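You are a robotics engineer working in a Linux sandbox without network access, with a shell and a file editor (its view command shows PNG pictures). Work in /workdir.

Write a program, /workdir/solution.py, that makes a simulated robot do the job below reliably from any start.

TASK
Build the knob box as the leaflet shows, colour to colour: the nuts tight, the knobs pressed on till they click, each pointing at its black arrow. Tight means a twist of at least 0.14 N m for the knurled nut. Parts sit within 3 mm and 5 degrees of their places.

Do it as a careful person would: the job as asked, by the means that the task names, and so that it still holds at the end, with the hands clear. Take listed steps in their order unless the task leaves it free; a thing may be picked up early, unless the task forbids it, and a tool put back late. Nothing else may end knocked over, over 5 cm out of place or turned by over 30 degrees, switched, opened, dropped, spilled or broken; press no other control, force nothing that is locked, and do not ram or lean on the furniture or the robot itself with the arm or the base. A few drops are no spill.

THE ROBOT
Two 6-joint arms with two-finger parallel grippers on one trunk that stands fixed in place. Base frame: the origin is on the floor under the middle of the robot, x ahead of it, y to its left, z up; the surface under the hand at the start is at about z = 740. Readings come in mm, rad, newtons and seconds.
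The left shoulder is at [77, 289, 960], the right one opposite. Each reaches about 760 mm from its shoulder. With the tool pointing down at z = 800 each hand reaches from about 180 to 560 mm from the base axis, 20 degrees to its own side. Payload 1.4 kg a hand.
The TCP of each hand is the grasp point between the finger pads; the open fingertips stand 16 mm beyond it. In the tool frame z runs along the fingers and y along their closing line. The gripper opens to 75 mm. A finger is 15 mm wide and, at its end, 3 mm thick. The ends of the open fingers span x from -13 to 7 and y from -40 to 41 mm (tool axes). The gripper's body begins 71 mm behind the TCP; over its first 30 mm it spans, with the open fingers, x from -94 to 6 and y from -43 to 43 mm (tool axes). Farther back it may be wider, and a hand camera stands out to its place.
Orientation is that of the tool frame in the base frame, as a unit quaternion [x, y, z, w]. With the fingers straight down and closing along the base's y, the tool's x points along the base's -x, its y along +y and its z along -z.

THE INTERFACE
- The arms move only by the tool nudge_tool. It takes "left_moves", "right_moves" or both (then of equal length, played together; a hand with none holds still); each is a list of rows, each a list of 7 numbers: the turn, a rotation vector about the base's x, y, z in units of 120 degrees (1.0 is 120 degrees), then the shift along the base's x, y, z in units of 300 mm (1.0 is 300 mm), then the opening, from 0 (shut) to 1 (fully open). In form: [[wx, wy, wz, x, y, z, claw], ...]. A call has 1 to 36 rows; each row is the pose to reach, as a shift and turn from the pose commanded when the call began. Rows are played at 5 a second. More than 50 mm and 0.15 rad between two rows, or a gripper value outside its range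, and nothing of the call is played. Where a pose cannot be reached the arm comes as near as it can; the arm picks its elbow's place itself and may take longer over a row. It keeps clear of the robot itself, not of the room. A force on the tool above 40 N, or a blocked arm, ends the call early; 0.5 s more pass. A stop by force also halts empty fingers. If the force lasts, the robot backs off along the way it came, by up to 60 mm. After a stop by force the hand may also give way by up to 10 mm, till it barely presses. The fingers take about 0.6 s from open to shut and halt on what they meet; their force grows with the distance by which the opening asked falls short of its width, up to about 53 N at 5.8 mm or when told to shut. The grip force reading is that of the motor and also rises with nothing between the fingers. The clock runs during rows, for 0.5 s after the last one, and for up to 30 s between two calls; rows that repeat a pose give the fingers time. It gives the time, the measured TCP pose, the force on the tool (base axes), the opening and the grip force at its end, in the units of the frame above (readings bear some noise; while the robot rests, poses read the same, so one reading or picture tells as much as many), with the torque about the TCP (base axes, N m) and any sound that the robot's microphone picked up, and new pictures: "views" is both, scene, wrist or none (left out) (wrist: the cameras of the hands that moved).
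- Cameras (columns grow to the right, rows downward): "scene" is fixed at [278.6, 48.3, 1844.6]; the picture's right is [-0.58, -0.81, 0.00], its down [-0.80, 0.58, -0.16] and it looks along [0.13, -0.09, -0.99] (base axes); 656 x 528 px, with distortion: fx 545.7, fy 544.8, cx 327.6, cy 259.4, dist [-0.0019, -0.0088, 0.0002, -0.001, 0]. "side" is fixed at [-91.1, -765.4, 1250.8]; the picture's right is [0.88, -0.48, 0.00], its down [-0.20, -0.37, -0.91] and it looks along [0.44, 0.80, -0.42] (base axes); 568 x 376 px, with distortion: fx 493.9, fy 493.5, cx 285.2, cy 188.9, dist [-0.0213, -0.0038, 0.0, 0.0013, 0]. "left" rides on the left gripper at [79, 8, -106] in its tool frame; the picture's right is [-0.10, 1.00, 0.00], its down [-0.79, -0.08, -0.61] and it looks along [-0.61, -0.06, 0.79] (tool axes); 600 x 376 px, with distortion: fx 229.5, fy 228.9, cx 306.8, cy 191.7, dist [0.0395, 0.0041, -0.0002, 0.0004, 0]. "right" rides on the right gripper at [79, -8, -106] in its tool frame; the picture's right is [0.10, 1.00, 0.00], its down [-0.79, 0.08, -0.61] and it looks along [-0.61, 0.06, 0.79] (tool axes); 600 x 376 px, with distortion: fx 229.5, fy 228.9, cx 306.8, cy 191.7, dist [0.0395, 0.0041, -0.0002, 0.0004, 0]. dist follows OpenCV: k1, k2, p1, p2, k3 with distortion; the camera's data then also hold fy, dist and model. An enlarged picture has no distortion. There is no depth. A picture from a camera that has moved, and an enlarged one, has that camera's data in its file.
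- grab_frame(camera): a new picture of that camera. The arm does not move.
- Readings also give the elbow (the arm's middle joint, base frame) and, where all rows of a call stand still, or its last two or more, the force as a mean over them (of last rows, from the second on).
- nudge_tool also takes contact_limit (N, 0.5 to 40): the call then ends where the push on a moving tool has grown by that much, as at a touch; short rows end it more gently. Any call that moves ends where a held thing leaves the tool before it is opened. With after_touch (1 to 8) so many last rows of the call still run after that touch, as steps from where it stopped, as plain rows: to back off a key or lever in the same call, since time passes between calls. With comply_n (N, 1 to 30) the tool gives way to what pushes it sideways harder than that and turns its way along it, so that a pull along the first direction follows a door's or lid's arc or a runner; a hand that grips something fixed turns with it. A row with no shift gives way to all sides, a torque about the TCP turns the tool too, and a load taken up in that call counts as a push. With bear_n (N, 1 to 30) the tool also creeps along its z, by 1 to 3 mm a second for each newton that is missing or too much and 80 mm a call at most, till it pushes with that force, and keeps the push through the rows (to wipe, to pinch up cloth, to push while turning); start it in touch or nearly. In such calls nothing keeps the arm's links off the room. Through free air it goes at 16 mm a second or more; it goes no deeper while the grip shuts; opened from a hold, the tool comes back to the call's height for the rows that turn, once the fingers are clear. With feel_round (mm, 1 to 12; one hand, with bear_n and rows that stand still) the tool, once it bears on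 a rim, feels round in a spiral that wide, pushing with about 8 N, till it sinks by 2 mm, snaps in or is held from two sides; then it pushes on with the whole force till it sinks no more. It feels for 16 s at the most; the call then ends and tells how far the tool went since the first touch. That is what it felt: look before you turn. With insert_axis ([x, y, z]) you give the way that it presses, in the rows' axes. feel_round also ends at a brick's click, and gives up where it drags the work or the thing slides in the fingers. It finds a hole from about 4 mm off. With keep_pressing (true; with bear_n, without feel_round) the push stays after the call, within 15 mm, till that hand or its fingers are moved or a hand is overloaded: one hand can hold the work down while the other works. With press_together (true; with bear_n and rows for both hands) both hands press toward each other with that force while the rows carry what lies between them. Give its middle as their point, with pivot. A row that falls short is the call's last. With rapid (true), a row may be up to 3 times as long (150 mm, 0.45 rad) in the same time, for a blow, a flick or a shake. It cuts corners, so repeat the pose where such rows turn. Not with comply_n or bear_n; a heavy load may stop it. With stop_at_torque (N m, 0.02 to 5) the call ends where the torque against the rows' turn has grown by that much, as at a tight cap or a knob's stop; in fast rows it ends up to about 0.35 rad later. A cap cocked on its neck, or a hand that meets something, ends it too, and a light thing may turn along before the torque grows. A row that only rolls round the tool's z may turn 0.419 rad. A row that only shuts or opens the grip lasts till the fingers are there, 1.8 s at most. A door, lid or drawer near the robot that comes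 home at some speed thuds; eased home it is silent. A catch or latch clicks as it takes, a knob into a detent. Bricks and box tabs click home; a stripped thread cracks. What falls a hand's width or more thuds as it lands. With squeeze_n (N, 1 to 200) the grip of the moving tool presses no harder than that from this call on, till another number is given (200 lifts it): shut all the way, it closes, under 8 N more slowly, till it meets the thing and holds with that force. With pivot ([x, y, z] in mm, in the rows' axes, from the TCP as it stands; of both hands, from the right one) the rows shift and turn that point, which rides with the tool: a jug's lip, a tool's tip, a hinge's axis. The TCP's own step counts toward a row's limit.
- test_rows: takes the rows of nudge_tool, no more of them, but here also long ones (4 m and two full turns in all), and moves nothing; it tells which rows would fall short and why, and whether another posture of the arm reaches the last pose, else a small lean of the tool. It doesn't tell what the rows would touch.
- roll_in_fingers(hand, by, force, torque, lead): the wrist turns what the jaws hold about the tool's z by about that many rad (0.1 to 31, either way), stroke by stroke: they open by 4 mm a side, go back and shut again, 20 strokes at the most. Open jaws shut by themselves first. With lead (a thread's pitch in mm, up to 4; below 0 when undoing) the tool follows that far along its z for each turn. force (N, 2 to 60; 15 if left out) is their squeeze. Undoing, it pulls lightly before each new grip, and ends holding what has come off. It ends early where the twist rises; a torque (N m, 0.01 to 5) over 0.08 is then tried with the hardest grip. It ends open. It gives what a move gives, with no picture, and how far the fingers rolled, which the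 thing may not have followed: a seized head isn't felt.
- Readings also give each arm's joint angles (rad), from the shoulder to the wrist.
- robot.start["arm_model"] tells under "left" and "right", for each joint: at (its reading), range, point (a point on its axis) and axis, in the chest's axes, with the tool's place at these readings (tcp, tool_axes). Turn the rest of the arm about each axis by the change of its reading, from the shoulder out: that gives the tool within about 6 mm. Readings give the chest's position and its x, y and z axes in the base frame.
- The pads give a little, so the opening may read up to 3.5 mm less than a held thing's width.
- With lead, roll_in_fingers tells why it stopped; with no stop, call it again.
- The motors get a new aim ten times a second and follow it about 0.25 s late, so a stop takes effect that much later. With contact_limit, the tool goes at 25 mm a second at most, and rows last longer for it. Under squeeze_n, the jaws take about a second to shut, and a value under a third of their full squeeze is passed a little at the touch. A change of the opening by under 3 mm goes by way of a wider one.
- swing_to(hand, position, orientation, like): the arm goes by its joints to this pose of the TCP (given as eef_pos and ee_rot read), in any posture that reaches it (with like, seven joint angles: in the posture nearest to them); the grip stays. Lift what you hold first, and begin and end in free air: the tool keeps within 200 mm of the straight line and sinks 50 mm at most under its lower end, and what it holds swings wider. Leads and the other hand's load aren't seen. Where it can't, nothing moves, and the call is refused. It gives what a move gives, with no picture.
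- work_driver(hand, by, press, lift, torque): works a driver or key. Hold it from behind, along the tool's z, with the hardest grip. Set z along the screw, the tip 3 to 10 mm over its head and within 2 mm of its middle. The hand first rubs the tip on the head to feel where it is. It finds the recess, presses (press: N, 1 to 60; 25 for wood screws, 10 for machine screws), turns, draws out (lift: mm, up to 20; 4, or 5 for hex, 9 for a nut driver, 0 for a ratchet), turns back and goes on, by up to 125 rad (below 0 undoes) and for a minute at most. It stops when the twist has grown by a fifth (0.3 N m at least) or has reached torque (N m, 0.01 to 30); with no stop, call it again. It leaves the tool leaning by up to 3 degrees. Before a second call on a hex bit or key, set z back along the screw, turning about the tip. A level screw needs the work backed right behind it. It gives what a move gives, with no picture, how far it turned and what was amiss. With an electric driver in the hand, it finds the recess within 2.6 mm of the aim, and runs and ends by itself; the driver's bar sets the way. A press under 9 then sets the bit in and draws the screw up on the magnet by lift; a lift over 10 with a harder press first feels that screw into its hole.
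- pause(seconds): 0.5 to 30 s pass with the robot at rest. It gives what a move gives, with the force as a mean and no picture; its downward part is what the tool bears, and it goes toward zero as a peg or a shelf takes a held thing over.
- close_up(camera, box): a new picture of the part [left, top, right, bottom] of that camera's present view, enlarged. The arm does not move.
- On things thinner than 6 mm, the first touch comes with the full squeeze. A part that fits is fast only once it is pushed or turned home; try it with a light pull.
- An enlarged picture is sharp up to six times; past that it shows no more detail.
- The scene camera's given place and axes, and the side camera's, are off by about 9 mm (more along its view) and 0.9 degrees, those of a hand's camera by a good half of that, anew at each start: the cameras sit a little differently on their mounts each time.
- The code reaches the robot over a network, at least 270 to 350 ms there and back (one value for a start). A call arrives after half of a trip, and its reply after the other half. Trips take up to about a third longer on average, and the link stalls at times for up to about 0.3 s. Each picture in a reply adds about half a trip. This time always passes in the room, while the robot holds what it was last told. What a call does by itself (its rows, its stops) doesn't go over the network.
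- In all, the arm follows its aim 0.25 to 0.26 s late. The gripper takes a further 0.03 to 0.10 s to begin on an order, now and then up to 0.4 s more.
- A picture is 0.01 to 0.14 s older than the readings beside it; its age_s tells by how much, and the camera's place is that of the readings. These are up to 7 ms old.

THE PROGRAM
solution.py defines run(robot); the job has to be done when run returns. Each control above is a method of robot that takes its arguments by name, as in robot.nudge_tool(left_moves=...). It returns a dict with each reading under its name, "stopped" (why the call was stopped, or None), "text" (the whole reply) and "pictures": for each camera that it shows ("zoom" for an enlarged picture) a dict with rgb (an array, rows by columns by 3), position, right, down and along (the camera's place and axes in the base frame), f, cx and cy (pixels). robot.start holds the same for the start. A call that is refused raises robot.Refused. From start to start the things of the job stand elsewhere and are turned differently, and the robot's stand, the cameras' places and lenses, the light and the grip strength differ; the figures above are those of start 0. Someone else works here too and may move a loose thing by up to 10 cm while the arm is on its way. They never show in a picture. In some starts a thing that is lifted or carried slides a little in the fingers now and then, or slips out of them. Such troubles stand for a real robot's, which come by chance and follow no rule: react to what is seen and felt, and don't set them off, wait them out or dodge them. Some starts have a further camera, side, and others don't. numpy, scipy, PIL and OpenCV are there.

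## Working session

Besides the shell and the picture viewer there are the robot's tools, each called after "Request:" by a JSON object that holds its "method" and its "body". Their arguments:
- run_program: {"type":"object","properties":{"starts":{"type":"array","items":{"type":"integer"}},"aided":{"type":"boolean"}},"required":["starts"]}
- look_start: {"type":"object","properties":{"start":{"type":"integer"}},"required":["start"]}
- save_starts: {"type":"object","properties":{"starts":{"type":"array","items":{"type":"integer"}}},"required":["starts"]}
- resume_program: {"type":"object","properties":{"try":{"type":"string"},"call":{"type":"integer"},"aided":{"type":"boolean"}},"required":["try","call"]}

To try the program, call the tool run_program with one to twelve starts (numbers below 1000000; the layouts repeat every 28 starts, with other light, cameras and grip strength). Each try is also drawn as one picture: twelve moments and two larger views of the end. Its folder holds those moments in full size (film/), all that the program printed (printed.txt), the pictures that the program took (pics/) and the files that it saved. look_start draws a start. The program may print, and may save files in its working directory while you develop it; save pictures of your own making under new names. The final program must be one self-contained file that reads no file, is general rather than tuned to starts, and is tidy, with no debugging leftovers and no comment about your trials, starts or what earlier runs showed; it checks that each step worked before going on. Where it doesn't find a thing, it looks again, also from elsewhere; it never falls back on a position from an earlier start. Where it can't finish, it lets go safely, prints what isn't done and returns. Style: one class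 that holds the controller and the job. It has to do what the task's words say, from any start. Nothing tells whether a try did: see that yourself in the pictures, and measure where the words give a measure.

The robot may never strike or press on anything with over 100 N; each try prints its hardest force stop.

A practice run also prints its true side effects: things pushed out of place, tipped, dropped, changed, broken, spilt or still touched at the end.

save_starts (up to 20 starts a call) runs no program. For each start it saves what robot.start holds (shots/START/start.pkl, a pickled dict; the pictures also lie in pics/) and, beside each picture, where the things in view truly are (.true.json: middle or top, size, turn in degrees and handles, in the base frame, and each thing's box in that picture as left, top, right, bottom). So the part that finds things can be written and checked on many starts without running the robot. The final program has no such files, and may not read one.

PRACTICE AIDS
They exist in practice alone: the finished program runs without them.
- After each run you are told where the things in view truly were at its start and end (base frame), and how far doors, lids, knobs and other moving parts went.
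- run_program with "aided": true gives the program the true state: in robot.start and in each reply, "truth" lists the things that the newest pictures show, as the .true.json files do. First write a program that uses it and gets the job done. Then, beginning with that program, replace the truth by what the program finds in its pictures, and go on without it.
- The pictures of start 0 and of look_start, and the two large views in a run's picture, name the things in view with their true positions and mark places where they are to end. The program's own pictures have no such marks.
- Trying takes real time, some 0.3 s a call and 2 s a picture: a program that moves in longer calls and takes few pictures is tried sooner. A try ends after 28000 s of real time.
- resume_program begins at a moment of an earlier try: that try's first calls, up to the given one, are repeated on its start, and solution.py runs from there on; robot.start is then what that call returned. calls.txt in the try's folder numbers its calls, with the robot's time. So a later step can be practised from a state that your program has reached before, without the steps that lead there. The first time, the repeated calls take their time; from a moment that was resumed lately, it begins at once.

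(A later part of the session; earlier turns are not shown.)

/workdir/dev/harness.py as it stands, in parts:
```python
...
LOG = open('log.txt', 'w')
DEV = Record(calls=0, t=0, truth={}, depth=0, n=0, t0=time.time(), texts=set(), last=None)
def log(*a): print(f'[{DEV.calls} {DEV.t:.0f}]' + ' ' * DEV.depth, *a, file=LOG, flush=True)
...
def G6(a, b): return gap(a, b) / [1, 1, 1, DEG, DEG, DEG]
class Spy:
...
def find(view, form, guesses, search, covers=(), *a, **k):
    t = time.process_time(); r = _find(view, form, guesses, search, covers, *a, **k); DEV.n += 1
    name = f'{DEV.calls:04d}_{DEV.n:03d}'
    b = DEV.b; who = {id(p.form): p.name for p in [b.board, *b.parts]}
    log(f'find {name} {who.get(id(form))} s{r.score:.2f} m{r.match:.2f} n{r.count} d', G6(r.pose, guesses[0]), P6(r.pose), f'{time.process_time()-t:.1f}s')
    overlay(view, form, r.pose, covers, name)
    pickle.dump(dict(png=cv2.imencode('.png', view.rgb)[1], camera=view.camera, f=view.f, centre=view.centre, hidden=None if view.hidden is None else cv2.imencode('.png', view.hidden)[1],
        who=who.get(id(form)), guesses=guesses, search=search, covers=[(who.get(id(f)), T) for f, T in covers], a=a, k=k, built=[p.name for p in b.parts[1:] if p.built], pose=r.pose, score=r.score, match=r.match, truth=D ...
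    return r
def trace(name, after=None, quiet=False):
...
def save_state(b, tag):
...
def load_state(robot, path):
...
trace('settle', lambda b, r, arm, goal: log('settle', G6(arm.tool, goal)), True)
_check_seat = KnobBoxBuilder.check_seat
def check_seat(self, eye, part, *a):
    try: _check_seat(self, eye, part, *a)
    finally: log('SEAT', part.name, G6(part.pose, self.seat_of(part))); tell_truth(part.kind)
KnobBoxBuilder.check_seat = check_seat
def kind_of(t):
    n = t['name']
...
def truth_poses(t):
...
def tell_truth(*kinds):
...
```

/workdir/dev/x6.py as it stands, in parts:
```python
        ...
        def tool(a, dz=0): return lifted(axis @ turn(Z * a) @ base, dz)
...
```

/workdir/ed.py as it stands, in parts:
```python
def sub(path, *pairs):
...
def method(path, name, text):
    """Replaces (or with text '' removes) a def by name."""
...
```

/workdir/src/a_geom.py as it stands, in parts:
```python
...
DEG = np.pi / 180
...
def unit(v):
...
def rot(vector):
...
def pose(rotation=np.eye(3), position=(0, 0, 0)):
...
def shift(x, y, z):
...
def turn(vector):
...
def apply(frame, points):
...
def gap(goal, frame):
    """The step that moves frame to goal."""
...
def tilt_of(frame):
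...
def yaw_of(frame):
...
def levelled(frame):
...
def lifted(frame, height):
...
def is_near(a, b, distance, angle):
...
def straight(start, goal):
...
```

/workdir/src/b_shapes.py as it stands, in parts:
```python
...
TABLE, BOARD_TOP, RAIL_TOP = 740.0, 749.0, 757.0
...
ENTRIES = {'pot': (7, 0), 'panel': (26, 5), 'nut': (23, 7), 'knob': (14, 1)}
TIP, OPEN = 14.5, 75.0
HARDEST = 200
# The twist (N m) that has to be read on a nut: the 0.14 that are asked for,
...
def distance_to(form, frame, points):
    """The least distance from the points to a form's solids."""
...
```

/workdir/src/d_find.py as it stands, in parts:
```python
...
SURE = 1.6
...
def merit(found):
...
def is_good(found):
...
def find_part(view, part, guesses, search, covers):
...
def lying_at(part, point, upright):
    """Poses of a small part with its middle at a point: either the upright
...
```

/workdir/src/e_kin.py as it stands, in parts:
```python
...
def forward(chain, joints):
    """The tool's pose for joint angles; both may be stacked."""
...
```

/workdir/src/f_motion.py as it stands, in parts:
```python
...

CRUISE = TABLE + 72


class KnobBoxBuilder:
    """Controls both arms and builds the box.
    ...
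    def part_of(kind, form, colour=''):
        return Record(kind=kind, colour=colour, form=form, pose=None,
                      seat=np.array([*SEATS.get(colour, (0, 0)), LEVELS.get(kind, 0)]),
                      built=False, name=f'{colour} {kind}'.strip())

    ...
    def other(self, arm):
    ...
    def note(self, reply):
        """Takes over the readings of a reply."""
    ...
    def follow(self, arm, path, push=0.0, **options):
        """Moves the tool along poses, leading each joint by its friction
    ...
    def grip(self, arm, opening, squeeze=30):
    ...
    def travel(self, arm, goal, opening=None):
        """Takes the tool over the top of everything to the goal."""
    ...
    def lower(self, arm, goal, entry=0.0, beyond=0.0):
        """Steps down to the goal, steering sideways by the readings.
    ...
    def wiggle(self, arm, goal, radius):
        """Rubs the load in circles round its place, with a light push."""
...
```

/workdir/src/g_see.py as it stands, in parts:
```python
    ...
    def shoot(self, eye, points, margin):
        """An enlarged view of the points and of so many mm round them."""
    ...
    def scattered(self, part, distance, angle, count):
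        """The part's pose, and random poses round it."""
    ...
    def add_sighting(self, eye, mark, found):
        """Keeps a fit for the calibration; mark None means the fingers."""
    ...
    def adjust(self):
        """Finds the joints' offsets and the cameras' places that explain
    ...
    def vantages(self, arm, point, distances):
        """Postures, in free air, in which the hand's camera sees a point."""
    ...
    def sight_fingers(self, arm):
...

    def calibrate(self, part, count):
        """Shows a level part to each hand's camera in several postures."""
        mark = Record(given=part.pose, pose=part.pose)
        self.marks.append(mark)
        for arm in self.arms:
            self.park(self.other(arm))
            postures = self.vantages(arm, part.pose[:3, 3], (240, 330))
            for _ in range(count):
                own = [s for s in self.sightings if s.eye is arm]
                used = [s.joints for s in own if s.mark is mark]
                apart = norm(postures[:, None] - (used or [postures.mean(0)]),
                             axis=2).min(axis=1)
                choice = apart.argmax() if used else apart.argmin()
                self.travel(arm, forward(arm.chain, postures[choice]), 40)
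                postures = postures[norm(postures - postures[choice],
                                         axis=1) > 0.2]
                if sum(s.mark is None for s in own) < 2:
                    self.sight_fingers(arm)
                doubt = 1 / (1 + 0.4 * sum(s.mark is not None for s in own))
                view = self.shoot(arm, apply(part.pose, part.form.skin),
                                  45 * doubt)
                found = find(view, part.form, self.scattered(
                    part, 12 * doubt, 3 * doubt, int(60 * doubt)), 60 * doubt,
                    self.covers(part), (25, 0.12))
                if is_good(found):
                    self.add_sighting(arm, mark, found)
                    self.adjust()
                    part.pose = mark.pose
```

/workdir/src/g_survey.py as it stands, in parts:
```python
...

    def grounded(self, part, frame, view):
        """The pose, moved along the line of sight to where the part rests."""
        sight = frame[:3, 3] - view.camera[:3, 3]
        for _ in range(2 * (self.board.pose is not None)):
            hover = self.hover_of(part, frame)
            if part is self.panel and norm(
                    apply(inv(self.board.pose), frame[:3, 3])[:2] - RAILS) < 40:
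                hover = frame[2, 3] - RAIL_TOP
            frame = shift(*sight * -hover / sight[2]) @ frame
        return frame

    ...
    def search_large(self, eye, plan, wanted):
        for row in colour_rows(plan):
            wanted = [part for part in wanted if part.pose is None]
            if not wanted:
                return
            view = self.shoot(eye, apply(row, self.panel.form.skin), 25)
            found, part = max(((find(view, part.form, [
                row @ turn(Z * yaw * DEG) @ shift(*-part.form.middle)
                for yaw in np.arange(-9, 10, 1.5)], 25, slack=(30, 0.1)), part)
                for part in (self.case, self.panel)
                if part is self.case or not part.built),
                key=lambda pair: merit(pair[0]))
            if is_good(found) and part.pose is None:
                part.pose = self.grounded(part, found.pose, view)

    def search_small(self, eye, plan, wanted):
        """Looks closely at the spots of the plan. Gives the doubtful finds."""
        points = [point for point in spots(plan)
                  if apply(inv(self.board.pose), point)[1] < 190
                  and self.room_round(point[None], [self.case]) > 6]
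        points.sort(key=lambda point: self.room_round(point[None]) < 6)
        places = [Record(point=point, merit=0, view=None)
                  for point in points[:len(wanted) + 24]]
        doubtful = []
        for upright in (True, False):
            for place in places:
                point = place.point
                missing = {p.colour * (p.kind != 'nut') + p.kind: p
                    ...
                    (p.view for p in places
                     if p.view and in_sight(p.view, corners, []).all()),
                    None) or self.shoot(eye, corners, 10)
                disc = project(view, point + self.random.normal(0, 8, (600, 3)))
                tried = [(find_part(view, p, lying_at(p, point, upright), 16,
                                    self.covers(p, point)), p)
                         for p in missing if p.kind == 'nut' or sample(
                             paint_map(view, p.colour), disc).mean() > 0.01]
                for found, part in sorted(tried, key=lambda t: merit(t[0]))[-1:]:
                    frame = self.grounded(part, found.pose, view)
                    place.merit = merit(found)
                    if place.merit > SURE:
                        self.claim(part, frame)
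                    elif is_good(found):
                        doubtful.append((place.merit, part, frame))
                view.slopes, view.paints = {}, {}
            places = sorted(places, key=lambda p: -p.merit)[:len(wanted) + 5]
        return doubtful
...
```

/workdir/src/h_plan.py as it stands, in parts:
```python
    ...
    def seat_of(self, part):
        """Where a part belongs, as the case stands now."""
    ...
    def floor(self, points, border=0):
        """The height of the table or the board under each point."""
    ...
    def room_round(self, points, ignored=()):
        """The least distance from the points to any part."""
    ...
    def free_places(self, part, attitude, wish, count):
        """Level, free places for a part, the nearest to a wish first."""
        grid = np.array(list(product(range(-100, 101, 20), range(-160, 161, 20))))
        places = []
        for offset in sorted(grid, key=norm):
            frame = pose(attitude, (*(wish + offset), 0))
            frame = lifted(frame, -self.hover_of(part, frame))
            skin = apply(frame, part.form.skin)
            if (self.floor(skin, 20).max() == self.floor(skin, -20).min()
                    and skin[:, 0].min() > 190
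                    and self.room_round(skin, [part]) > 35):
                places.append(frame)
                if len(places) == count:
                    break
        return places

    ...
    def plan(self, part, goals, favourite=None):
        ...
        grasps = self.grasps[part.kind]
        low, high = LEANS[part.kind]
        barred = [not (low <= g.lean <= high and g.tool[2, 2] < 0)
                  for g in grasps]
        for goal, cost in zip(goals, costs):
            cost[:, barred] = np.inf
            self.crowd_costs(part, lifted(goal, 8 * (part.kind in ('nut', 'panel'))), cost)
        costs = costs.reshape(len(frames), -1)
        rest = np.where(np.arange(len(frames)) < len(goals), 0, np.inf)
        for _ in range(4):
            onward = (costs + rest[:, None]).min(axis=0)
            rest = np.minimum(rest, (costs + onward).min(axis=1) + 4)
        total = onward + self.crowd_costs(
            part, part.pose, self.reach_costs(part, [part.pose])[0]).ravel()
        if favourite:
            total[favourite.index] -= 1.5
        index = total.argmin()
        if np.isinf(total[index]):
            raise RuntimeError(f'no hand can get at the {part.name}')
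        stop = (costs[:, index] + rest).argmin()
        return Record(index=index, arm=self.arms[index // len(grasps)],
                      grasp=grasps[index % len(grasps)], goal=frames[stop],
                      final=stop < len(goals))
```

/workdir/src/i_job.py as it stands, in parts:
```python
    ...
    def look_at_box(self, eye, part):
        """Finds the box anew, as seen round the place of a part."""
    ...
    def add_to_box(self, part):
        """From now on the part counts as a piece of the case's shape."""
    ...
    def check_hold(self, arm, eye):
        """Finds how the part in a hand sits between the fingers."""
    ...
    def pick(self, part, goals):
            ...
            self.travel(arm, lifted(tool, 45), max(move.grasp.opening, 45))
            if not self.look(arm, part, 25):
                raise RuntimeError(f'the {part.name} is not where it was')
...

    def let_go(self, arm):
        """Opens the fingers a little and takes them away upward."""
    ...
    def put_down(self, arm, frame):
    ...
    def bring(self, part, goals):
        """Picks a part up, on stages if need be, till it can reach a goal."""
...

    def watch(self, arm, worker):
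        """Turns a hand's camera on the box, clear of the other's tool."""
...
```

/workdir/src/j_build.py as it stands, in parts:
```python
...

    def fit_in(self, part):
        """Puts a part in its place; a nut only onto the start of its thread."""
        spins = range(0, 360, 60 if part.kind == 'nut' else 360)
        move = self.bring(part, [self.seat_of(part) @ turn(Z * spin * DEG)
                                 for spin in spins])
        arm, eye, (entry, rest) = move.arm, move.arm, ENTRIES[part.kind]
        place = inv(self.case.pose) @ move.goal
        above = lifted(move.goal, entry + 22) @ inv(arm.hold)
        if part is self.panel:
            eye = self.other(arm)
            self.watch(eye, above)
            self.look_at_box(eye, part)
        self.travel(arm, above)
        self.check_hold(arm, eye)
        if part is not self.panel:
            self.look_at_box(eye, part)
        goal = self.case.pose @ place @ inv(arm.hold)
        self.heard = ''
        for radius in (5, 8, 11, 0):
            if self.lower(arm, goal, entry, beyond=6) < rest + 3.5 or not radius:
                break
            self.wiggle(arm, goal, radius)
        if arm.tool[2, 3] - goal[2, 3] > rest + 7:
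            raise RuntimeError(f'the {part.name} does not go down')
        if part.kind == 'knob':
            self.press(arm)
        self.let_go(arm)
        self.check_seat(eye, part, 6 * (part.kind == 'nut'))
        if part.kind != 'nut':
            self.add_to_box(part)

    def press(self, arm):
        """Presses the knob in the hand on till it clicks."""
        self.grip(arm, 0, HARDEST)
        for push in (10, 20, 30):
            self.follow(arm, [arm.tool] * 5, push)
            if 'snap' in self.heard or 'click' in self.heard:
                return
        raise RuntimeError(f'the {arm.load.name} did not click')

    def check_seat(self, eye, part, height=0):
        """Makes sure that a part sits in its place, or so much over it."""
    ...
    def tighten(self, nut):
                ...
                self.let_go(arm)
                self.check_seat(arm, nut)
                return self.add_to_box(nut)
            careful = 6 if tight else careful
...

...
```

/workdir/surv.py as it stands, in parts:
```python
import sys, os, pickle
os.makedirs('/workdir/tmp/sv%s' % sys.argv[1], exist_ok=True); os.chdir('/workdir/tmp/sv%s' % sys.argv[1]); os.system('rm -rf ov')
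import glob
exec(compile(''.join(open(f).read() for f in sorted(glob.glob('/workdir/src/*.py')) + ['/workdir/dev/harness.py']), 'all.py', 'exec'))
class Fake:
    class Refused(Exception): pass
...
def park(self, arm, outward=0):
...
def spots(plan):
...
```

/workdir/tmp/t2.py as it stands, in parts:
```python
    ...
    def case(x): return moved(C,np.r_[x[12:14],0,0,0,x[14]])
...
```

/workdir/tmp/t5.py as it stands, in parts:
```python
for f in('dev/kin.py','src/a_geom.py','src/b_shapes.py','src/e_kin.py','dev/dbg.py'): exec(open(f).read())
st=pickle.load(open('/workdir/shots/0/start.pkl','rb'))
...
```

```bash
cd /workdir && cat > tmp/e1.py <<'EOF'
import sys; sys.path.insert(0, '/workdir')
from ed import *
sub('src/g_survey.py',
"""                for found, part in sorted(tried, key=lambda t: merit(t[0]))[-1:]:
""",
"""                # From straight above, a pot's top passes for a nut or a knob.
                tried.sort(key=lambda t: (
                    t[1].kind == 'pot' and merit(t[0]) > SURE, merit(t[0])))
                for found, part in tried[-1:]:
""",
"""        points = [point for point in spots(plan)
                  if apply(inv(self.board.pose), point)[1] < 190
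""",
"""        taken = [self.seat_of(pot)[:2, 3] for pot in self.pots
                 if pot.built and self.case.pose is not None]
        points = [point for point in spots(plan)
                  if apply(inv(self.board.pose), point)[1] < 190
                  and all(norm(point[:2] - seat) > 20 for seat in taken)
""")
method('src/g_see.py', 'calibrate', '''
    def scene_fit(self, part):
        """A large part as the scene camera sees it, with the arms away."""
        for arm in self.arms:
            self.park(arm)
        view = self.shoot(self.scene, apply(part.pose, part.form.skin), 25)
        return find(view, part.form, self.scattered(part, 5, 1, 12), 30)

    def calibrate(self, part, count):
        """Shows a level part to all cameras. If it moves meanwhile, its
        sightings are thrown away."""
        if part.pose is None:
            raise RuntimeError(f'the {part.name} is not found')
        before = self.scene_fit(part)
        if not is_good(before):
            raise RuntimeError(f'the {part.name} is not where it was')
        seen = inv(self.scene.mount) @ before.pose
        part.pose = self.grounded(part, levelled(before.pose), self.scene.mount)
        mark = Record(given=part.pose, pose=part.pose)
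        self.marks.append(mark)
        self.add_sighting(self.scene, mark, before)
        try:
            for arm in self.arms:
                self.sight_mark(arm, part, mark, count)
            after = self.scene_fit(part)
            if not is_near(after.pose, self.scene.mount @ seen, 6, 4):
                raise RuntimeError(f'the {part.name} has moved')
        except RuntimeError:
            self.sightings = [s for s in self.sightings if s.mark is not mark]
            self.adjust()
            raise

    def sight_mark(self, arm, part, mark, count):
        """Looks at a part with a hand's camera in so many postures."""
        self.park(self.other(arm))
        postures = self.vantages(arm, part.pose[:3, 3], (240, 330))
        for _ in range(count):
            own = [s for s in self.sightings if s.eye is arm]
            used = [s.joints for s in own if s.mark is mark]
            apart = norm(postures[:, None] - (used or [postures.mean(0)]),
                         axis=2).min(axis=1)
            choice = apart.argmax() if used else apart.argmin()
            self.travel(arm, forward(arm.chain, postures[choice]), 40)
            postures = postures[norm(postures - postures[choice], axis=1) > 0.2]
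            if sum(s.mark is None for s in own) < 2:
                self.sight_fingers(arm)
            doubt = 1 / (1 + 0.4 * sum(s.mark is not None for s in own))
            view = self.shoot(arm, apply(part.pose, part.form.skin), 45 * doubt)
            found = find(view, part.form, self.scattered(
                part, 12 * doubt, 3 * doubt, int(60 * doubt)), 60 * doubt,
                self.covers(part), (25, 0.12))
            if is_good(found):
                self.add_sighting(arm, mark, found)
                self.adjust()
                part.pose = mark.pose
''')
sub('src/g_see.py', """            if not is_near(after.pose, self.scene.mount @ seen, 6, 4):
""", """            if not (is_good(after)
                    and is_near(after.pose, self.scene.mount @ seen, 6, 4)):
""")
sub('src/g_survey.py', "def grounded(self, part, frame, view):", "def grounded(self, part, frame, camera):",
 "frame[:3, 3] - view.camera[:3, 3]", "frame[:3, 3] - camera[:3, 3]",
 "part.pose = self.grounded(part, found.pose, view)", "part.pose = self.grounded(part, found.pose, view.camera)",
 "frame = self.grounded(part, found.pose, view)", "frame = self.grounded(part, found.pose, view.camera)")
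method('src/i_job.py', 'look', '''
    def look(self, eye, part, search=12, loose=False):
        """Finds a part near where it is thought to be. A loose one may also
        lie another way round."""
        view = self.shoot(eye, apply(part.pose, part.form.skin), search + 4)
        covers, middle = self.covers(part), apply(part.pose, part.form.middle)
        small = part.form.reach < 50
        rounds = [self.scattered(part, 2, 1, 4),
                  self.scattered(part, 6, 8 if small else 3, 30)]
        if loose and small:
            rounds[0] += lying_at(part, middle, True)
            rounds.append(lying_at(part, middle, False))
        finds = []
        for guesses in rounds:
            finds.append(find_part(view, part, guesses, search, covers))
            if merit(finds[-1]) > SURE:
                break
        found = max(finds, key=merit)
        if is_good(found):
            part.pose = found.pose
        return is_good(found)
''')
sub('src/i_job.py', "if not self.look(arm, part, 25):", "if not self.look(arm, part, 25, loose=True):",
'''    def watch(self, arm, worker):''', '''    def relocate(self, part, goals=()):
        """Moves a part to a goal; with none, upright to some free place."""
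        move = self.bring(part, goals)
        self.put_down(move.arm, move.goal)

    def watch(self, arm, worker):''')
sub('src/h_plan.py',
"""        rest = np.where(np.arange(len(frames)) < len(goals), 0, np.inf)
""", """        ends = [i < len(goals) if goals else tilt_of(frame) < DEG
                for i, frame in enumerate(frames)]
        rest = np.where(ends, 0, np.inf)
""", "final=stop < len(goals))", "final=ends[stop])",
"""                    and self.room_round(skin, [part]) > 35):
""", """                    and self.room_round(skin, [part]) > 35
                    and (part is self.case
                         or distance_to(self.case.form, SITE, skin) > 39)):
""")
sub('src/f_motion.py', "CRUISE = TABLE + 72\n", """CRUISE = TABLE + 72
# Here both hands can work on the box from straight above.
SITE = pose(rot(-Z * np.pi / 2), (310, 0, TABLE))
""")
method('src/j_build.py', 'fit_in', '''
    def fit_in(self, part):
        """Puts a part in its place; a nut only onto the start of its thread.
        Gives the hand whose camera shows it there."""
        spins = range(0, 360, 60 if part.kind == 'nut' else 360)
        move = self.bring(part, [self.seat_of(part) @ turn(Z * spin * DEG)
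                                 for spin in spins])
        arm, eye, (entry, rest) = move.arm, move.arm, ENTRIES[part.kind]
        place = inv(self.case.pose) @ move.goal
        above = lifted(move.goal, entry + 22) @ inv(arm.hold)
        on_shaft = part.kind != 'pot' and norm(gap(part.pose, move.goal)[:2]) < 9
        if part is self.panel:
            eye = self.other(arm)
            self.watch(eye, above)
            self.look_at_box(eye, part)
        if not on_shaft:
            self.travel(arm, above)
        self.check_hold(arm, eye)
        if part is not self.panel:
            self.look_at_box(eye, part)
        goal = self.case.pose @ place @ inv(arm.hold)
        self.heard = ''
        if on_shaft:
            self.follow(arm, straight(arm.tool, lifted(
                goal, arm.tool[2, 3] - goal[2, 3])))
        for radius in (5, 8, 11, 0):
            if self.lower(arm, goal, entry, beyond=6) < rest + 3.5 or not radius:
                break
            self.wiggle(arm, goal, radius)
        if arm.tool[2, 3] - goal[2, 3] > rest + 7:
            raise RuntimeError(f'the {part.name} does not go down')
        if part.kind == 'knob':
            self.press(arm)
        self.let_go(arm)
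        return eye
''')
method('src/j_build.py', 'press', '''
    def press(self, arm):
        """Presses the knob in the hand on till it clicks."""
        self.grip(arm, 0, HARDEST)
        for push in (10, 20, 30):
            self.follow(arm, [arm.tool] * 5, push)
            if 'snap' in self.heard or 'click' in self.heard:
                arm.load.clicked = True
                return
''')
method('src/j_build.py', 'check_seat', '''
    def sits_right(self, eye, part, height=0):
        """Whether a part is seen in its place, or so much over it."""
        part.pose = lifted(self.seat_of(part), height)
        if part is not self.panel:
            self.look_at_box(eye, part)
        part.pose = seat = lifted(self.seat_of(part), height)
        if not self.look(eye, part):
            raise RuntimeError(f'the {part.name} is not seen in its place')
        middle = shift(*part.form.middle)
        miss = gap(part.pose @ middle, seat @ middle)
        sight = unit(seat[:3, 3] - (eye.tool @ eye.mount)[:3, 3])
        return (norm(np.cross(miss[:3], sight)) < 2.5
                and norm(miss[3:5]) < 5 * DEG
                and (abs(miss[5]) < 4 * DEG or part.kind == 'nut'))
''')
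sub('src/j_build.py', """                self.check_seat(arm, nut)
""", """                if not self.sits_right(arm, nut):
                    raise RuntimeError(f'the {nut.name} is stuck half way')
""")
sub('src/f_motion.py', "built=False, name=", "built=False, clicked=False, name=")
sub('dev/harness.py', """_check_seat = KnobBoxBuilder.check_seat
def check_seat(self, eye, part, *a):
    try: _check_seat(self, eye, part, *a)
    finally: log('SEAT', part.name, G6(part.pose, self.seat_of(part))); tell_truth(part.kind)
KnobBoxBuilder.check_seat = check_seat
""", """trace('sits_right', lambda b, r, eye, part, *a: log('SEAT', part.name, r, G6(part.pose, b.seat_of(part)), true_seat(part)), True)
def true_seat(part):
    c = [t for t in DEV.truth if kind_of(t) == 'case']; ts = [t for t in DEV.truth if kind_of(t) == part.kind]
    if not c or not ts: return ''
    S = truth_poses(dict(c[0], tilt=0))[0] @ shift(*part.seat); t = min(ts, key=lambda t: norm(t['centre'] - S[:3, 3]))
    return f"TRUE {G6(truth_poses(dict(t, tilt=0))[0], S)[[0, 1, 2, 5]]} tilt {t['tilt']}"
""")
EOF
python3 tmp/e1.py && cat > src/k_job.py <<'EOF'

    # ------------------------------------------------------------ the job

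    def survey_all(self):
        """Finds all that isn't built in yet, and shares out the nuts."""
        self.survey([part for part in self.parts if not part.built])
        nuts = [nut for nut in self.nuts if not nut.built]
        poses = sorted((nut.pose for nut in nuts),
                       key=lambda p: np.inf if p is None else -p[1, 3])
        for nut, frame in zip(nuts, poses):
            nut.pose = frame

    def in_the_way(self, site):
        return [p for p in self.parts[1:] if p.pose is not None and not p.built
                and distance_to(self.case.form, site,
                                apply(p.pose, p.form.skin)) < 28]

    def site_case(self):
        """Stands the case flat on the table, where the hands work best."""
        if self.case.pose is None:
            raise RuntimeError('the case is not found')
        skin = apply(self.case.pose, self.case.form.skin)
        if (is_near(self.case.pose, SITE, 50, 15)
                and self.floor(skin, 8).max() == TABLE):
            return
        site = min((shift(x, y, 0) @ SITE
                    for x, y in product((0, -20, 20), (0, -25, 25))),
                   key=lambda site: len(self.in_the_way(site)))
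        for part in self.in_the_way(site):
            self.relocate(part)
        self.relocate(self.case, [site])

    def prepare_case(self):
        self.site_case()
        self.calibrate(self.case, 3)

    def mount(self, part):
        """Puts a part in its place and makes sure that it sits there. One
        that is found nowhere else is looked for in its place."""
        self.site_case()
        for _ in range(4):
            if part.pose is None:
                eye = self.arms[int(part.seat[0] > 0)]
                self.watch(eye, self.other(eye).tool)
            else:
                if tilt_of(part.pose) > 45 * DEG:
                    self.relocate(part)
                eye = self.fit_in(part)
            if part.kind == 'nut':
                if self.sits_right(eye, part, THREAD):
                    part.built, part.pose = True, None
                    return
            elif self.sits_right(eye, part) and (part.clicked
                                                 or part.kind != 'knob'):
                self.add_to_box(part)
                return
        raise RuntimeError(f'the {part.name} does not sit right')

    def withdraw(self):
        """Puts back what the hands hold, and parks them."""
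        for arm in sorted(self.arms, key=lambda arm: bool(arm.load)):
            if arm.load:
                self.grip(arm, 0)
                if arm.width > 3:
                    self.travel(arm, lifted(arm.origin, 15))
                    self.lower(arm, arm.origin, 15, 5)
            if arm.opening == 0:
                self.let_go(arm)
            self.park(arm)

    def attempt(self, step, *arguments):
        """Does a step. After a mishap it looks round and tries again."""
        for tries in range(TRIES):
            try:
                if tries:
                    self.withdraw()
                    self.survey_all()
                step(*arguments)
                return True
            except (RuntimeError, self.robot.Refused) as mishap:
                print(f'Mishap: {mishap}')
        return False

    def build(self):
        steps = [('finding the board', self.find_board),
                 ('calibrating', self.calibrate, self.panel, 5),
                 ('finding the parts', self.survey_all),
                 ('standing the case ready', self.prepare_case)]
        for part in self.parts[1:]:
            steps.append((f'fitting the {part.name}', self.mount, part))
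            if part.kind == 'nut':
                steps.append((f'tightening the {part.name}', self.tighten, part))
        while steps and self.attempt(*steps[0][1:]):
            steps.pop(0)
        left = [step[0] for step in steps]
        if not self.attempt(self.withdraw):
            left.append('parking the hands')
        print('Not done: ' + ', '.join(left) if left else 'The box is built.')


def run(robot):
    KnobBoxBuilder(robot).build()
EOF
python3 - <<'EOF'
import sys; sys.path.insert(0, '/workdir')
from ed import *
sub('src/b_shapes.py', "TIP, OPEN = 14.5, 75.0\n", "# How high over its place a nut rests on the start of its thread.\nTHREAD = 6.0\nTIP, OPEN = 14.5, 75.0\n")
sub('src/f_motion.py', "CRUISE = TABLE + 72\n", "CRUISE = TABLE + 72\nTRIES = 6\n")
EOF
cat > dev/full.py <<'EOF'
for _n in ('site_case', 'relocate', 'withdraw', 'watch'): trace(_n)
trace('survey', lambda b, r, *a: log('SURVEY', '; '.join(f'{p.name} ' + ('NONE' if p.pose is None else '%.0f %.0f y%.0f t%.0f' % (*p.pose[:2, 3], yaw_of(p.pose) / DEG, tilt_of(p.pose) / DEG)) for p in a[0])))
_attempt = KnobBoxBuilder.attempt
def attempt(self, step, *a):
    tag = step.__name__ + ' ' + ' '.join(x.name for x in a if hasattr(x, 'name'))
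    done = vars(self).setdefault('dev_done', [])
    if tag in done: return True
    if STOP and any(STOP in d for d in done) and 'withdraw' not in tag: return False
    log('STEP', tag); r = _attempt(self, step, *a)
    if r and 'withdraw' not in tag:
        done.append(tag)
        if DEV.last.get('left_eef_pos') is None or 1: self.note(self.robot.pause(seconds=0.5))
        save_state(self, tag)
    return r
KnobBoxBuilder.attempt = attempt
_print = print
def print(*a, **k):
    if 'file' not in k: log('PRINT', *a)
    _print(*a, **k)
_survey = KnobBoxBuilder.survey
def survey(self, *a):
    DEV.quiet = True
    try: return _survey(self, *a)
    finally: DEV.quiet = False
KnobBoxBuilder.survey = survey
def run(robot):
    try:
        if robot.start.get('t', 0) > 1:
            import glob
            key = lambda r: np.round([r['left_eef_pos'], r['right_eef_pos']], 0).tolist()
            b = load_state(robot, RESUME)
        else: b = DEV.b = KnobBoxBuilder(Spy(robot))
        b.build()
    except Exception: log(traceback.format_exc())
    log('END')
EOF
python3 - <<'EOF'
import sys; sys.path.insert(0, '/workdir')
from ed import *
sub('dev/harness.py', "    name = f'{DEV.calls:04d}_{DEV.n:03d}'\n", "    name = f'{DEV.calls:04d}_{DEV.n:03d}'\n    if DEV.quiet: return r\n", "last=None)", "last=None, quiet=False)")
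sub('dev/full.py', """            import glob
            key = lambda r: np.round([r['left_eef_pos'], r['right_eef_pos']], 0).tolist()
""", "")
EOF
cat > mk <<'EOF'
#!/bin/sh
# mk [STOP tag] [RESUME state file]
printf "STOP = '%s'\nRESUME = '/workdir/%s'\n" "$1" "$2" > dev/conf.py
./build.sh dev/harness.py dev/conf.py dev/full.py
EOF
chmod +x mk; ./mk "mount panel"; export OMP_NUM_THREADS=1 OPENBLAS_NUM_THREADS=1; (python3 surv.py 28 29 30 32 33 35) & (python3 surv.py 36 39 41 42 43 44); wait; df -h /workdir | tail -1; du -sh runs
```

```text
2002 solution.py
28 32 pics 22s [-11.5   6.9   0.1] [] []
36 43 pics 32s [-2.2 -0.3  0.2] [] []
29 37 pics 23s [-1.4 -2.8  0.2] [] []
39 43 pics 26s [-10.4 -13.3   0.2] ['green knob [-5.5  1.6 -0.2] dyaw 85 tilt 89/90'] []
30 43 pics 20s [-12.8   7.3   0.2] ['red nut MISSING'] [(1.59, 'red nut', [431.0, -147.0])]
41 42 pics 22s [6.2 1.1 0.2] ['red nut MISSING'] [(1.52, 'red nut', [315.0, 490.0]), (1.3, 'red nut', [196.0, -120.0]), (1.28, 'red nut', [188.0, -118.0])]
32 36 pics 24s [10.1 -5.7  0.2] [] []
42 38 pics 22s [-6.2  3.2  0.3] ['red nut MISSING'] [(1.18, 'red nut', [259.0, -368.0])]
33 38 pics 20s [10.9 13.9  0.3] ['red nut MISSING'] [(1.44, 'yellow nut', [456.0, -297.0]), (1.43, 'red nut', [456.0, -297.0])]
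43 41 pics 22s [ 1.2 -0.4  0.2] ['red nut MISSING'] [(1.6, 'red nut', [442.0, 350.0])]
35 38 pics 23s [15.1 -7.   0.3] ['case [-1.4 -0.2  4.9] dyaw 0 tilt 6/0'] []
44 27 pics 22s [-7.5  3.4  0.2] [] []
/dev/vda        252G  3.2G   79G   4% /
979M	runs
```

Request:
{"method": "run_program", "body": {"starts": [0,1,2,4,5,7], "aided": true}}

```text
start 0: the program ran to its end; ended at 651 s after 384 calls; force stops 0; side effects: none; picture: runs/023_start0/film.png
truly, at the start (base frame, mm): knob box case middle [257.0, -121.0, 752.0], turned 89.0 degrees; red potentiometer middle [619.0, -12.0, 769.0], turned 114.0 degrees; yellow potentiometer middle [454.0, 312.0, 769.0], turned -178.0 degrees; green potentiometer middle [474.0, 213.0, 769.0], turned -127.0 degrees; blue potentiometer middle [326.0, 101.0, 760.0], turned 108.0 degrees; front panel middle [543.0, 65.0, 758.0], turned -90.0 degrees; knurled nut middle [465.0, 375.0, 753.0], turned -90.0 degrees; red knob middle [565.0, -124.0, 758.0], turned 179.0 degrees; knurled nut middle [623.0, 304.0, 753.0], turned -105.0 degrees; yellow knob middle [446.0, -69.0, 758.0], turned -70.0 degrees; knurled nut middle [447.0, -211.0, 753.0], turned -90.0 degrees; green knob middle [445.0, -153.0, 758.0], turned -20.0 degrees; knurled nut middle [488.0, -259.0, 753.0], turned -144.0 degrees; blue knob middle [502.0, -105.0, 758.0], turned 129.0 degrees; knob project board middle [555.0, 65.0, 748.0], turned -90.0 degrees; blue wiping cloth middle [525.0, -438.0, 754.0], its own corners [[651.0, -549.0, 741.0], [653.0, -358.0, 741.0], [401.0, -347.0, 741.0], [395.0, -506.0, 741.0]], 45% lying open
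truly, at the end (base frame, mm): knob box case middle [257.0, -121.0, 752.0], turned 89.0 degrees; red potentiometer middle [619.0, -12.0, 769.0], turned 114.0 degrees; yellow potentiometer middle [454.0, 312.0, 769.0], turned -178.0 degrees; green potentiometer middle [474.0, 213.0, 769.0], turned -127.0 degrees; blue potentiometer middle [342.0, 219.0, 760.0], turned 120.0 degrees; front panel middle [543.0, 65.0, 758.0], turned -90.0 degrees; knurled nut middle [465.0, 375.0, 753.0], turned -90.0 degrees; red knob middle [565.0, -124.0, 758.0], turned 179.0 degrees; knurled nut middle [623.0, 304.0, 753.0], turned -105.0 degrees; yellow knob middle [446.0, -69.0, 758.0], turned -70.0 degrees; knurled nut middle [447.0, -211.0, 753.0], turned -90.0 degrees; green knob middle [445.0, -153.0, 758.0], turned -20.0 degrees; knurled nut middle [488.0, -259.0, 753.0], turned -144.0 degrees; blue knob middle [502.0, -105.0, 758.0], turned 129.0 degrees; blue wiping cloth middle [525.0, -438.0, 754.0], its own corners [[651.0, -549.0, 741.0], [653.0, -358.0, 741.0], [401.0, -347.0, 741.0], [395.0, -506.0, 741.0]], 45% lying open
Mishap: the fingers shut to 0.0 mm on the case
Mishap: the fingers shut to 0.0 mm on the case
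Mishap: the fingers shut to 0.0 mm on the case
Mishap: the fingers shut to 0.0 mm on the case
Mishap: the fingers shut to 0.0 mm on the case
Mishap: the fingers shut to 0.0 mm on the case
Not done: standing the case ready, fitting the red pot, fitting the yellow pot, fitting the green pot, fitting the blue pot, fitting the panel, fitting the red nut, tightening the red nut, fitting the yellow nut, tightening the yellow nut, fitting the green nut, tightening the green nut, fitting the blue nut, tightening the blue nut, fitting the red knob, fitting the yellow knob, fitting the green knob, fitting the blue knob

start 1: the program ran to its end; ended at 1122 s after 839 calls; force stops 0; side effects: none; picture: runs/023_start1/film.png
truly, at the start (base frame, mm): knob box case middle [411.0, 58.0, 761.0], turned 83.0 degrees; red potentiometer middle [395.0, 426.0, 764.0], turned 32.0 degrees; yellow potentiometer middle [622.0, 294.0, 769.0], turned -49.0 degrees; green potentiometer middle [621.0, 128.0, 769.0], turned 48.0 degrees; blue potentiometer middle [507.0, 390.0, 769.0], turned 36.0 degrees; front panel middle [543.0, 65.0, 758.0], turned -90.0 degrees; knurled nut middle [418.0, 313.0, 753.0], turned -170.0 degrees; red knob middle [502.0, -143.0, 758.0], turned -141.0 degrees; knurled nut middle [549.0, 294.0, 753.0], turned -101.0 degrees; yellow knob middle [336.0, -75.0, 749.0], turned 81.0 degrees; knurled nut middle [353.0, -187.0, 744.0], turned -73.0 degrees; green knob middle [452.0, -195.0, 758.0], turned 34.0 degrees; knurled nut middle [490.0, -265.0, 753.0], turned -90.0 degrees; blue knob middle [503.0, -97.0, 758.0], turned -110.0 degrees; knob project board middle [555.0, 65.0, 748.0], turned -90.0 degrees; blue wiping cloth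 middle [525.0, -438.0, 754.0], its own corners [[651.0, -549.0, 741.0], [653.0, -358.0, 741.0], [401.0, -347.0, 741.0], [395.0, -506.0, 741.0]], 45% lying open
truly, at the end (base frame, mm): knob box case middle [411.0, 58.0, 761.0], turned 83.0 degrees; red potentiometer middle [395.0, 426.0, 764.0], turned 32.0 degrees; yellow potentiometer middle [622.0, 294.0, 769.0], turned -49.0 degrees; green potentiometer middle [621.0, 128.0, 769.0], turned 48.0 degrees; blue potentiometer middle [507.0, 390.0, 769.0], turned 36.0 degrees; front panel middle [543.0, 65.0, 758.0], turned -90.0 degrees; knurled nut middle [418.0, 313.0, 753.0], turned -170.0 degrees; red knob middle [502.0, -143.0, 758.0], turned -141.0 degrees; knurled nut middle [549.0, 294.0, 753.0], turned -101.0 degrees; yellow knob middle [336.0, -75.0, 749.0], turned 81.0 degrees; knurled nut middle [353.0, -187.0, 744.0], turned -73.0 degrees; green knob middle [452.0, -195.0, 758.0], turned 34.0 degrees; knurled nut middle [490.0, -265.0, 753.0], turned -90.0 degrees; blue knob middle [503.0, -97.0, 758.0], turned -110.0 degrees; blue wiping cloth middle [525.0, -438.0, 754.0], its own corners [[651.0, -549.0, 741.0], [653.0, -358.0, 741.0], [401.0, -347.0, 741.0], [395.0, -506.0, 741.0]], 45% lying open
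Mishap: the panel is not found
Mishap: the panel is not found
Mishap: the panel is not found
Mishap: the panel is not found
Mishap: the panel is not found
Mishap: the panel is not found
Not done: finding the board, calibrating, finding the parts, standing the case ready, fitting the red pot, fitting the yellow pot, fitting the green pot, fitting the blue pot, fitting the panel, fitting the red nut, tightening the red nut, fitting the yellow nut, tightening the yellow nut, fitting the green nut, tightening the green nut, fitting the blue nut, tightening the blue nut, fitting the red knob, fitting the yellow knob, fitting the green knob, fitting the blue knob

start 2: the program ran to its end; ended at 575 s after 396 calls; force stops 0; side effects: none; picture: runs/023_start2/film.png
truly, at the start (base frame, mm): knob box case middle [402.0, 72.0, 756.0], turned -165.0 degrees; red potentiometer middle [393.0, 167.0, 760.0], turned -124.0 degrees; yellow potentiometer middle [474.0, 481.0, 760.0], turned 141.0 degrees; green potentiometer middle [328.0, 237.0, 760.0], turned -156.0 degrees; blue potentiometer middle [656.0, 217.0, 769.0], turned 118.0 degrees; front panel middle [593.0, 115.0, 758.0], turned -90.0 degrees; knurled nut middle [472.0, 395.0, 753.0], turned 22.0 degrees; red knob middle [574.0, -107.0, 758.0], turned -76.0 degrees; knurled nut middle [537.0, 336.0, 753.0], turned -41.0 degrees; yellow knob middle [516.0, -46.0, 758.0], turned 171.0 degrees; knurled nut middle [444.0, -154.0, 751.0], turned 87.0 degrees; green knob middle [317.0, -26.0, 749.0], turned 64.0 degrees; knurled nut middle [553.0, -163.0, 753.0], turned -90.0 degrees; blue knob middle [593.0, -49.0, 758.0], turned 22.0 degrees; blue wiping cloth middle [575.0, -388.0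, 754.0], its own corners [[701.0, -499.0, 741.0], [703.0, -308.0, 741.0], [451.0, -297.0, 741.0], [445.0, -455.0, 741.0]], 45% lying open; knob project board middle [605.0, 115.0, 748.0], turned -90.0 degrees
truly, at the end (base frame, mm): knob box case middle [301.0, -8.0, 752.0], turned -90.0 degrees; red potentiometer middle [299.0, 76.0, 768.0], turned -89.0 degrees; yellow potentiometer middle [300.0, 20.0, 768.0], turned -90.0 degrees; green potentiometer middle [301.0, -36.0, 768.0], turned -91.0 degrees; blue potentiometer middle [301.0, -92.0, 768.0], turned -90.0 degrees; front panel middle [593.0, 115.0, 758.0], turned -90.0 degrees; knurled nut middle [472.0, 395.0, 753.0], turned 22.0 degrees; red knob middle [574.0, -107.0, 758.0], turned -76.0 degrees; knurled nut middle [537.0, 336.0, 753.0], turned -41.0 degrees; yellow knob middle [516.0, -46.0, 758.0], turned 171.0 degrees; knurled nut middle [444.0, -154.0, 751.0], turned 87.0 degrees; green knob middle [290.0, 181.0, 749.0], turned 89.0 degrees; knurled nut middle [553.0, -163.0, 753.0], turned -90.0 degrees; blue knob middle [593.0, -49.0, 758.0], turned 22.0 degrees; blue wiping cloth middle [575.0, -388.0, 754.0], its own corners [[701.0, -499.0, 741.0], [703.0, -308.0, 741.0], [451.0, -297.0, 741.0], [445.0, -455.0, 741.0]], 45% lying open
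Mishap: the fingers shut to 0.0 mm on the blue pot
Mishap: no hand can get at the panel
Mishap: no hand can get at the panel
Mishap: no hand can get at the panel
Mishap: no hand can get at the panel
Mishap: no hand can get at the panel
Mishap: no hand can get at the panel
Not done: fitting the panel, fitting the red nut, tightening the red nut, fitting the yellow nut, tightening the yellow nut, fitting the green nut, tightening the green nut, fitting the blue nut, tightening the blue nut, fitting the red knob, fitting the yellow knob, fitting the green knob, fitting the blue knob

start 4: the program ran to its end; ended at 1049 s after 640 calls; force stops 0; side effects: none; picture: runs/023_start4/film.png
truly, at the start (base frame, mm): knob box case middle [450.0, 165.0, 761.0], turned -90.0 degrees; red potentiometer middle [276.0, 171.0, 760.0], turned 83.0 degrees; yellow potentiometer middle [344.0, 123.0, 760.0], turned -24.0 degrees; green potentiometer middle [385.0, 390.0, 763.0], turned -25.0 degrees; blue potentiometer middle [623.0, 249.0, 769.0], turned -135.0 degrees; front panel middle [543.0, 165.0, 758.0], turned -90.0 degrees; knurled nut middle [494.0, 448.0, 753.0], turned 117.0 degrees; red knob middle [556.0, -79.0, 758.0], turned -76.0 degrees; knurled nut middle [564.0, 450.0, 753.0], turned -106.0 degrees; yellow knob middle [431.0, -28.0, 758.0], turned 0.0 degrees; knurled nut middle [376.0, -208.0, 744.0], turned 91.0 degrees; green knob middle [456.0, -95.0, 758.0], turned -129.0 degrees; knurled nut middle [561.0, -229.0, 744.0], turned 77.0 degrees; blue knob middle [544.0, 5.0, 758.0], turned -163.0 degrees; blue wiping cloth middle [525.0, -338.0, 754.0], its own corners [[651.0, -449.0, 741.0], [653.0, -258.0, 741.0], [401.0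, -247.0, 741.0], [395.0, -406.0, 741.0]], 45% lying open; knob project board middle [555.0, 165.0, 748.0], turned -90.0 degrees
truly, at the end (base frame, mm): knob box case middle [312.0, -3.0, 752.0], turned -91.0 degrees; red potentiometer middle [312.0, 81.0, 768.0], turned -92.0 degrees; yellow potentiometer middle [311.0, 24.0, 768.0], turned -92.0 degrees; green potentiometer middle [310.0, -32.0, 768.0], turned -91.0 degrees; blue potentiometer middle [642.0, 248.0, 769.0], turned -129.0 degrees; front panel middle [543.0, 165.0, 758.0], turned -90.0 degrees; knurled nut middle [494.0, 448.0, 753.0], turned 117.0 degrees; red knob middle [556.0, -79.0, 758.0], turned -76.0 degrees; knurled nut middle [564.0, 450.0, 753.0], turned -106.0 degrees; yellow knob middle [431.0, -28.0, 758.0], turned 0.0 degrees; knurled nut middle [376.0, -208.0, 744.0], turned 91.0 degrees; green knob middle [456.0, -95.0, 758.0], turned -129.0 degrees; knurled nut middle [561.0, -229.0, 744.0], turned 77.0 degrees; blue knob middle [544.0, 5.0, 758.0], turned -163.0 degrees; blue wiping cloth middle [525.0, -338.0, 754.0], its own corners [[651.0, -449.0, 741.0], [653.0, -258.0, 741.0], [401.0, -247.0, 741.0], [395.0, -406.0, 741.0]], 45% lying open; knob project board middle [555.0, 165.0, 748.0], turned -90.0 degrees
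Mishap: the fingers shut to 22.4 mm on the blue pot
Mishap: the fingers shut to 22.5 mm on the blue pot
Mishap: the blue pot does not go down
Mishap: the blue pot does not go down
Mishap: the blue pot does not go down
Mishap: the blue pot does not go down
Not done: fitting the blue pot, fitting the panel, fitting the red nut, tightening the red nut, fitting the yellow nut, tightening the yellow nut, fitting the green nut, tightening the green nut, fitting the blue nut, tightening the blue nut, fitting the red knob, fitting the yellow knob, fitting the green knob, fitting the blue knob

start 5: the program ran to its end; ended at 445 s after 245 calls; force stops 0; side effects: none; picture: runs/023_start5/film.png
truly, at the start (base frame, mm): knob box case middle [376.0, -81.0, 757.0], turned -179.0 degrees; red potentiometer middle [392.0, 226.0, 765.0], turned -76.0 degrees; yellow potentiometer middle [611.0, 25.0, 769.0], turned 157.0 degrees; green potentiometer middle [302.0, 139.0, 760.0], turned -34.0 degrees; blue potentiometer middle [506.0, 145.0, 769.0], turned -142.0 degrees; front panel middle [543.0, -35.0, 758.0], turned -90.0 degrees; knurled nut middle [494.0, 338.0, 744.0], turned -69.0 degrees; red knob middle [599.0, -233.0, 758.0], turned -158.0 degrees; knurled nut middle [591.0, 278.0, 753.0], turned -137.0 degrees; yellow knob middle [445.0, -195.0, 758.0], turned -140.0 degrees; knurled nut middle [447.0, -311.0, 753.0], turned -90.0 degrees; green knob middle [454.0, -253.0, 758.0], turned -65.0 degrees; knurled nut middle [511.0, -290.0, 753.0], turned 100.0 degrees; blue knob middle [590.0, -182.0, 758.0], turned 161.0 degrees; knob project board middle [555.0, -35.0, 748.0], turned -90.0 degrees; blue wiping cloth middle [525.0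, -538.0, 754.0], its own corners [[651.0, -649.0, 741.0], [653.0, -458.0, 741.0], [401.0, -447.0, 741.0], [395.0, -606.0, 741.0]], 45% lying open
truly, at the end (base frame, mm): knob box case middle [312.0, -28.0, 752.0], turned -90.0 degrees; red potentiometer middle [312.0, 56.0, 768.0], turned -90.0 degrees; yellow potentiometer middle [311.0, 0.0, 768.0], turned -91.0 degrees; green potentiometer middle [311.0, -56.0, 768.0], turned -91.0 degrees; blue potentiometer middle [310.0, -112.0, 768.0], turned -90.0 degrees; front panel middle [313.0, -29.0, 765.0], turned -90.0 degrees; knurled nut middle [494.0, 338.0, 744.0], turned -69.0 degrees; red knob middle [599.0, -233.0, 758.0], turned -158.0 degrees; knurled nut middle [591.0, 278.0, 753.0], turned -137.0 degrees; yellow knob middle [445.0, -195.0, 758.0], turned -140.0 degrees; knurled nut middle [447.0, -311.0, 753.0], turned -90.0 degrees; green knob middle [454.0, -253.0, 758.0], turned -65.0 degrees; knurled nut middle [511.0, -290.0, 753.0], turned 100.0 degrees; blue knob middle [590.0, -182.0, 758.0], turned 161.0 degrees; knob project board middle [555.0, -35.0, 748.0], turned -90.0 degrees
Not done: fitting the red nut, tightening the red nut, fitting the yellow nut, tightening the yellow nut, fitting the green nut, tightening the green nut, fitting the blue nut, tightening the blue nut, fitting the red knob, fitting the yellow knob, fitting the green knob, fitting the blue knob, parking the hands

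start 7: the program ran to its end; ended at 1296 s after 873 calls; force stops 0; side effects: none; picture: runs/023_start7/film.png
truly, at the start (base frame, mm): knob box case middle [629.0, 41.0, 761.0], turned -91.0 degrees; red potentiometer middle [362.0, 144.0, 760.0], turned 132.0 degrees; yellow potentiometer middle [471.0, 165.0, 769.0], turned -45.0 degrees; green potentiometer middle [392.0, 335.0, 765.0], turned -142.0 degrees; blue potentiometer middle [610.0, 227.0, 769.0], turned 172.0 degrees; front panel middle [543.0, 65.0, 758.0], turned -90.0 degrees; knurled nut middle [460.0, 343.0, 753.0], turned -90.0 degrees; red knob middle [503.0, -155.0, 758.0], turned -55.0 degrees; knurled nut middle [603.0, 321.0, 753.0], turned 50.0 degrees; yellow knob middle [332.0, -35.0, 749.0], turned -127.0 degrees; knurled nut middle [447.0, -250.0, 753.0], turned -9.0 degrees; green knob middle [271.0, -59.0, 749.0], turned -27.0 degrees; knurled nut middle [558.0, -185.0, 753.0], turned 176.0 degrees; blue knob middle [484.0, -82.0, 758.0], turned -57.0 degrees; knob project board middle [555.0, 65.0, 748.0], turned -90.0 degrees; blue wiping cloth middle [525.0, -438.0, 754.0], its own corners [[651.0, -549.0, 741.0], [653.0, -358.0, 741.0], [401.0, -347.0, 741.0], [395.0, -506.0, 741.0]], 45% lying open
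truly, at the end (base frame, mm): knob box case middle [298.0, 13.0, 752.0], turned -86.0 degrees; red potentiometer middle [292.0, 97.0, 768.0], turned -86.0 degrees; yellow potentiometer middle [295.0, 41.0, 768.0], turned -87.0 degrees; green potentiometer middle [299.0, -15.0, 768.0], turned -87.0 degrees; blue potentiometer middle [302.0, -71.0, 768.0], turned -87.0 degrees; front panel middle [299.0, 14.0, 765.0], turned -86.0 degrees; knurled nut middle [460.0, 343.0, 753.0], turned -90.0 degrees; red knob middle [503.0, -155.0, 758.0], turned -55.0 degrees; knurled nut middle [603.0, 321.0, 753.0], turned 50.0 degrees; yellow knob middle [337.0, -205.0, 749.0], turned -147.0 degrees; knurled nut middle [447.0, -250.0, 753.0], turned -9.0 degrees; green knob middle [311.0, 234.0, 749.0], turned 4.0 degrees; knurled nut middle [558.0, -185.0, 753.0], turned 176.0 degrees; blue knob middle [288.0, -206.0, 749.0], turned -27.0 degrees; knob project board middle [555.0, 65.0, 748.0], turned -90.0 degrees
Mishap: the green knob is not where it was
Mishap: stopped in row 9 (left hand): the held thing left the tool; the commanded pose is now the measured one
Mishap: the case is not where it was
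Mishap: the fingers shut to 22.4 mm on the blue pot
Mishap: the fingers shut to 22.4 mm on the blue pot
Mishap: the fingers shut to 22.4 mm on the blue pot
Mishap: the fingers shut to 22.4 mm on the blue pot
Mishap: the fingers shut to 22.4 mm on the blue pot
Not done: fitting the red nut, tightening the red nut, fitting the yellow nut, tightening the yellow nut, fitting the green nut, tightening the green nut, fitting the blue nut, tightening the blue nut, fitting the red knob, fitting the yellow knob, fitting the green knob, fitting the blue knob, parking the hands
```

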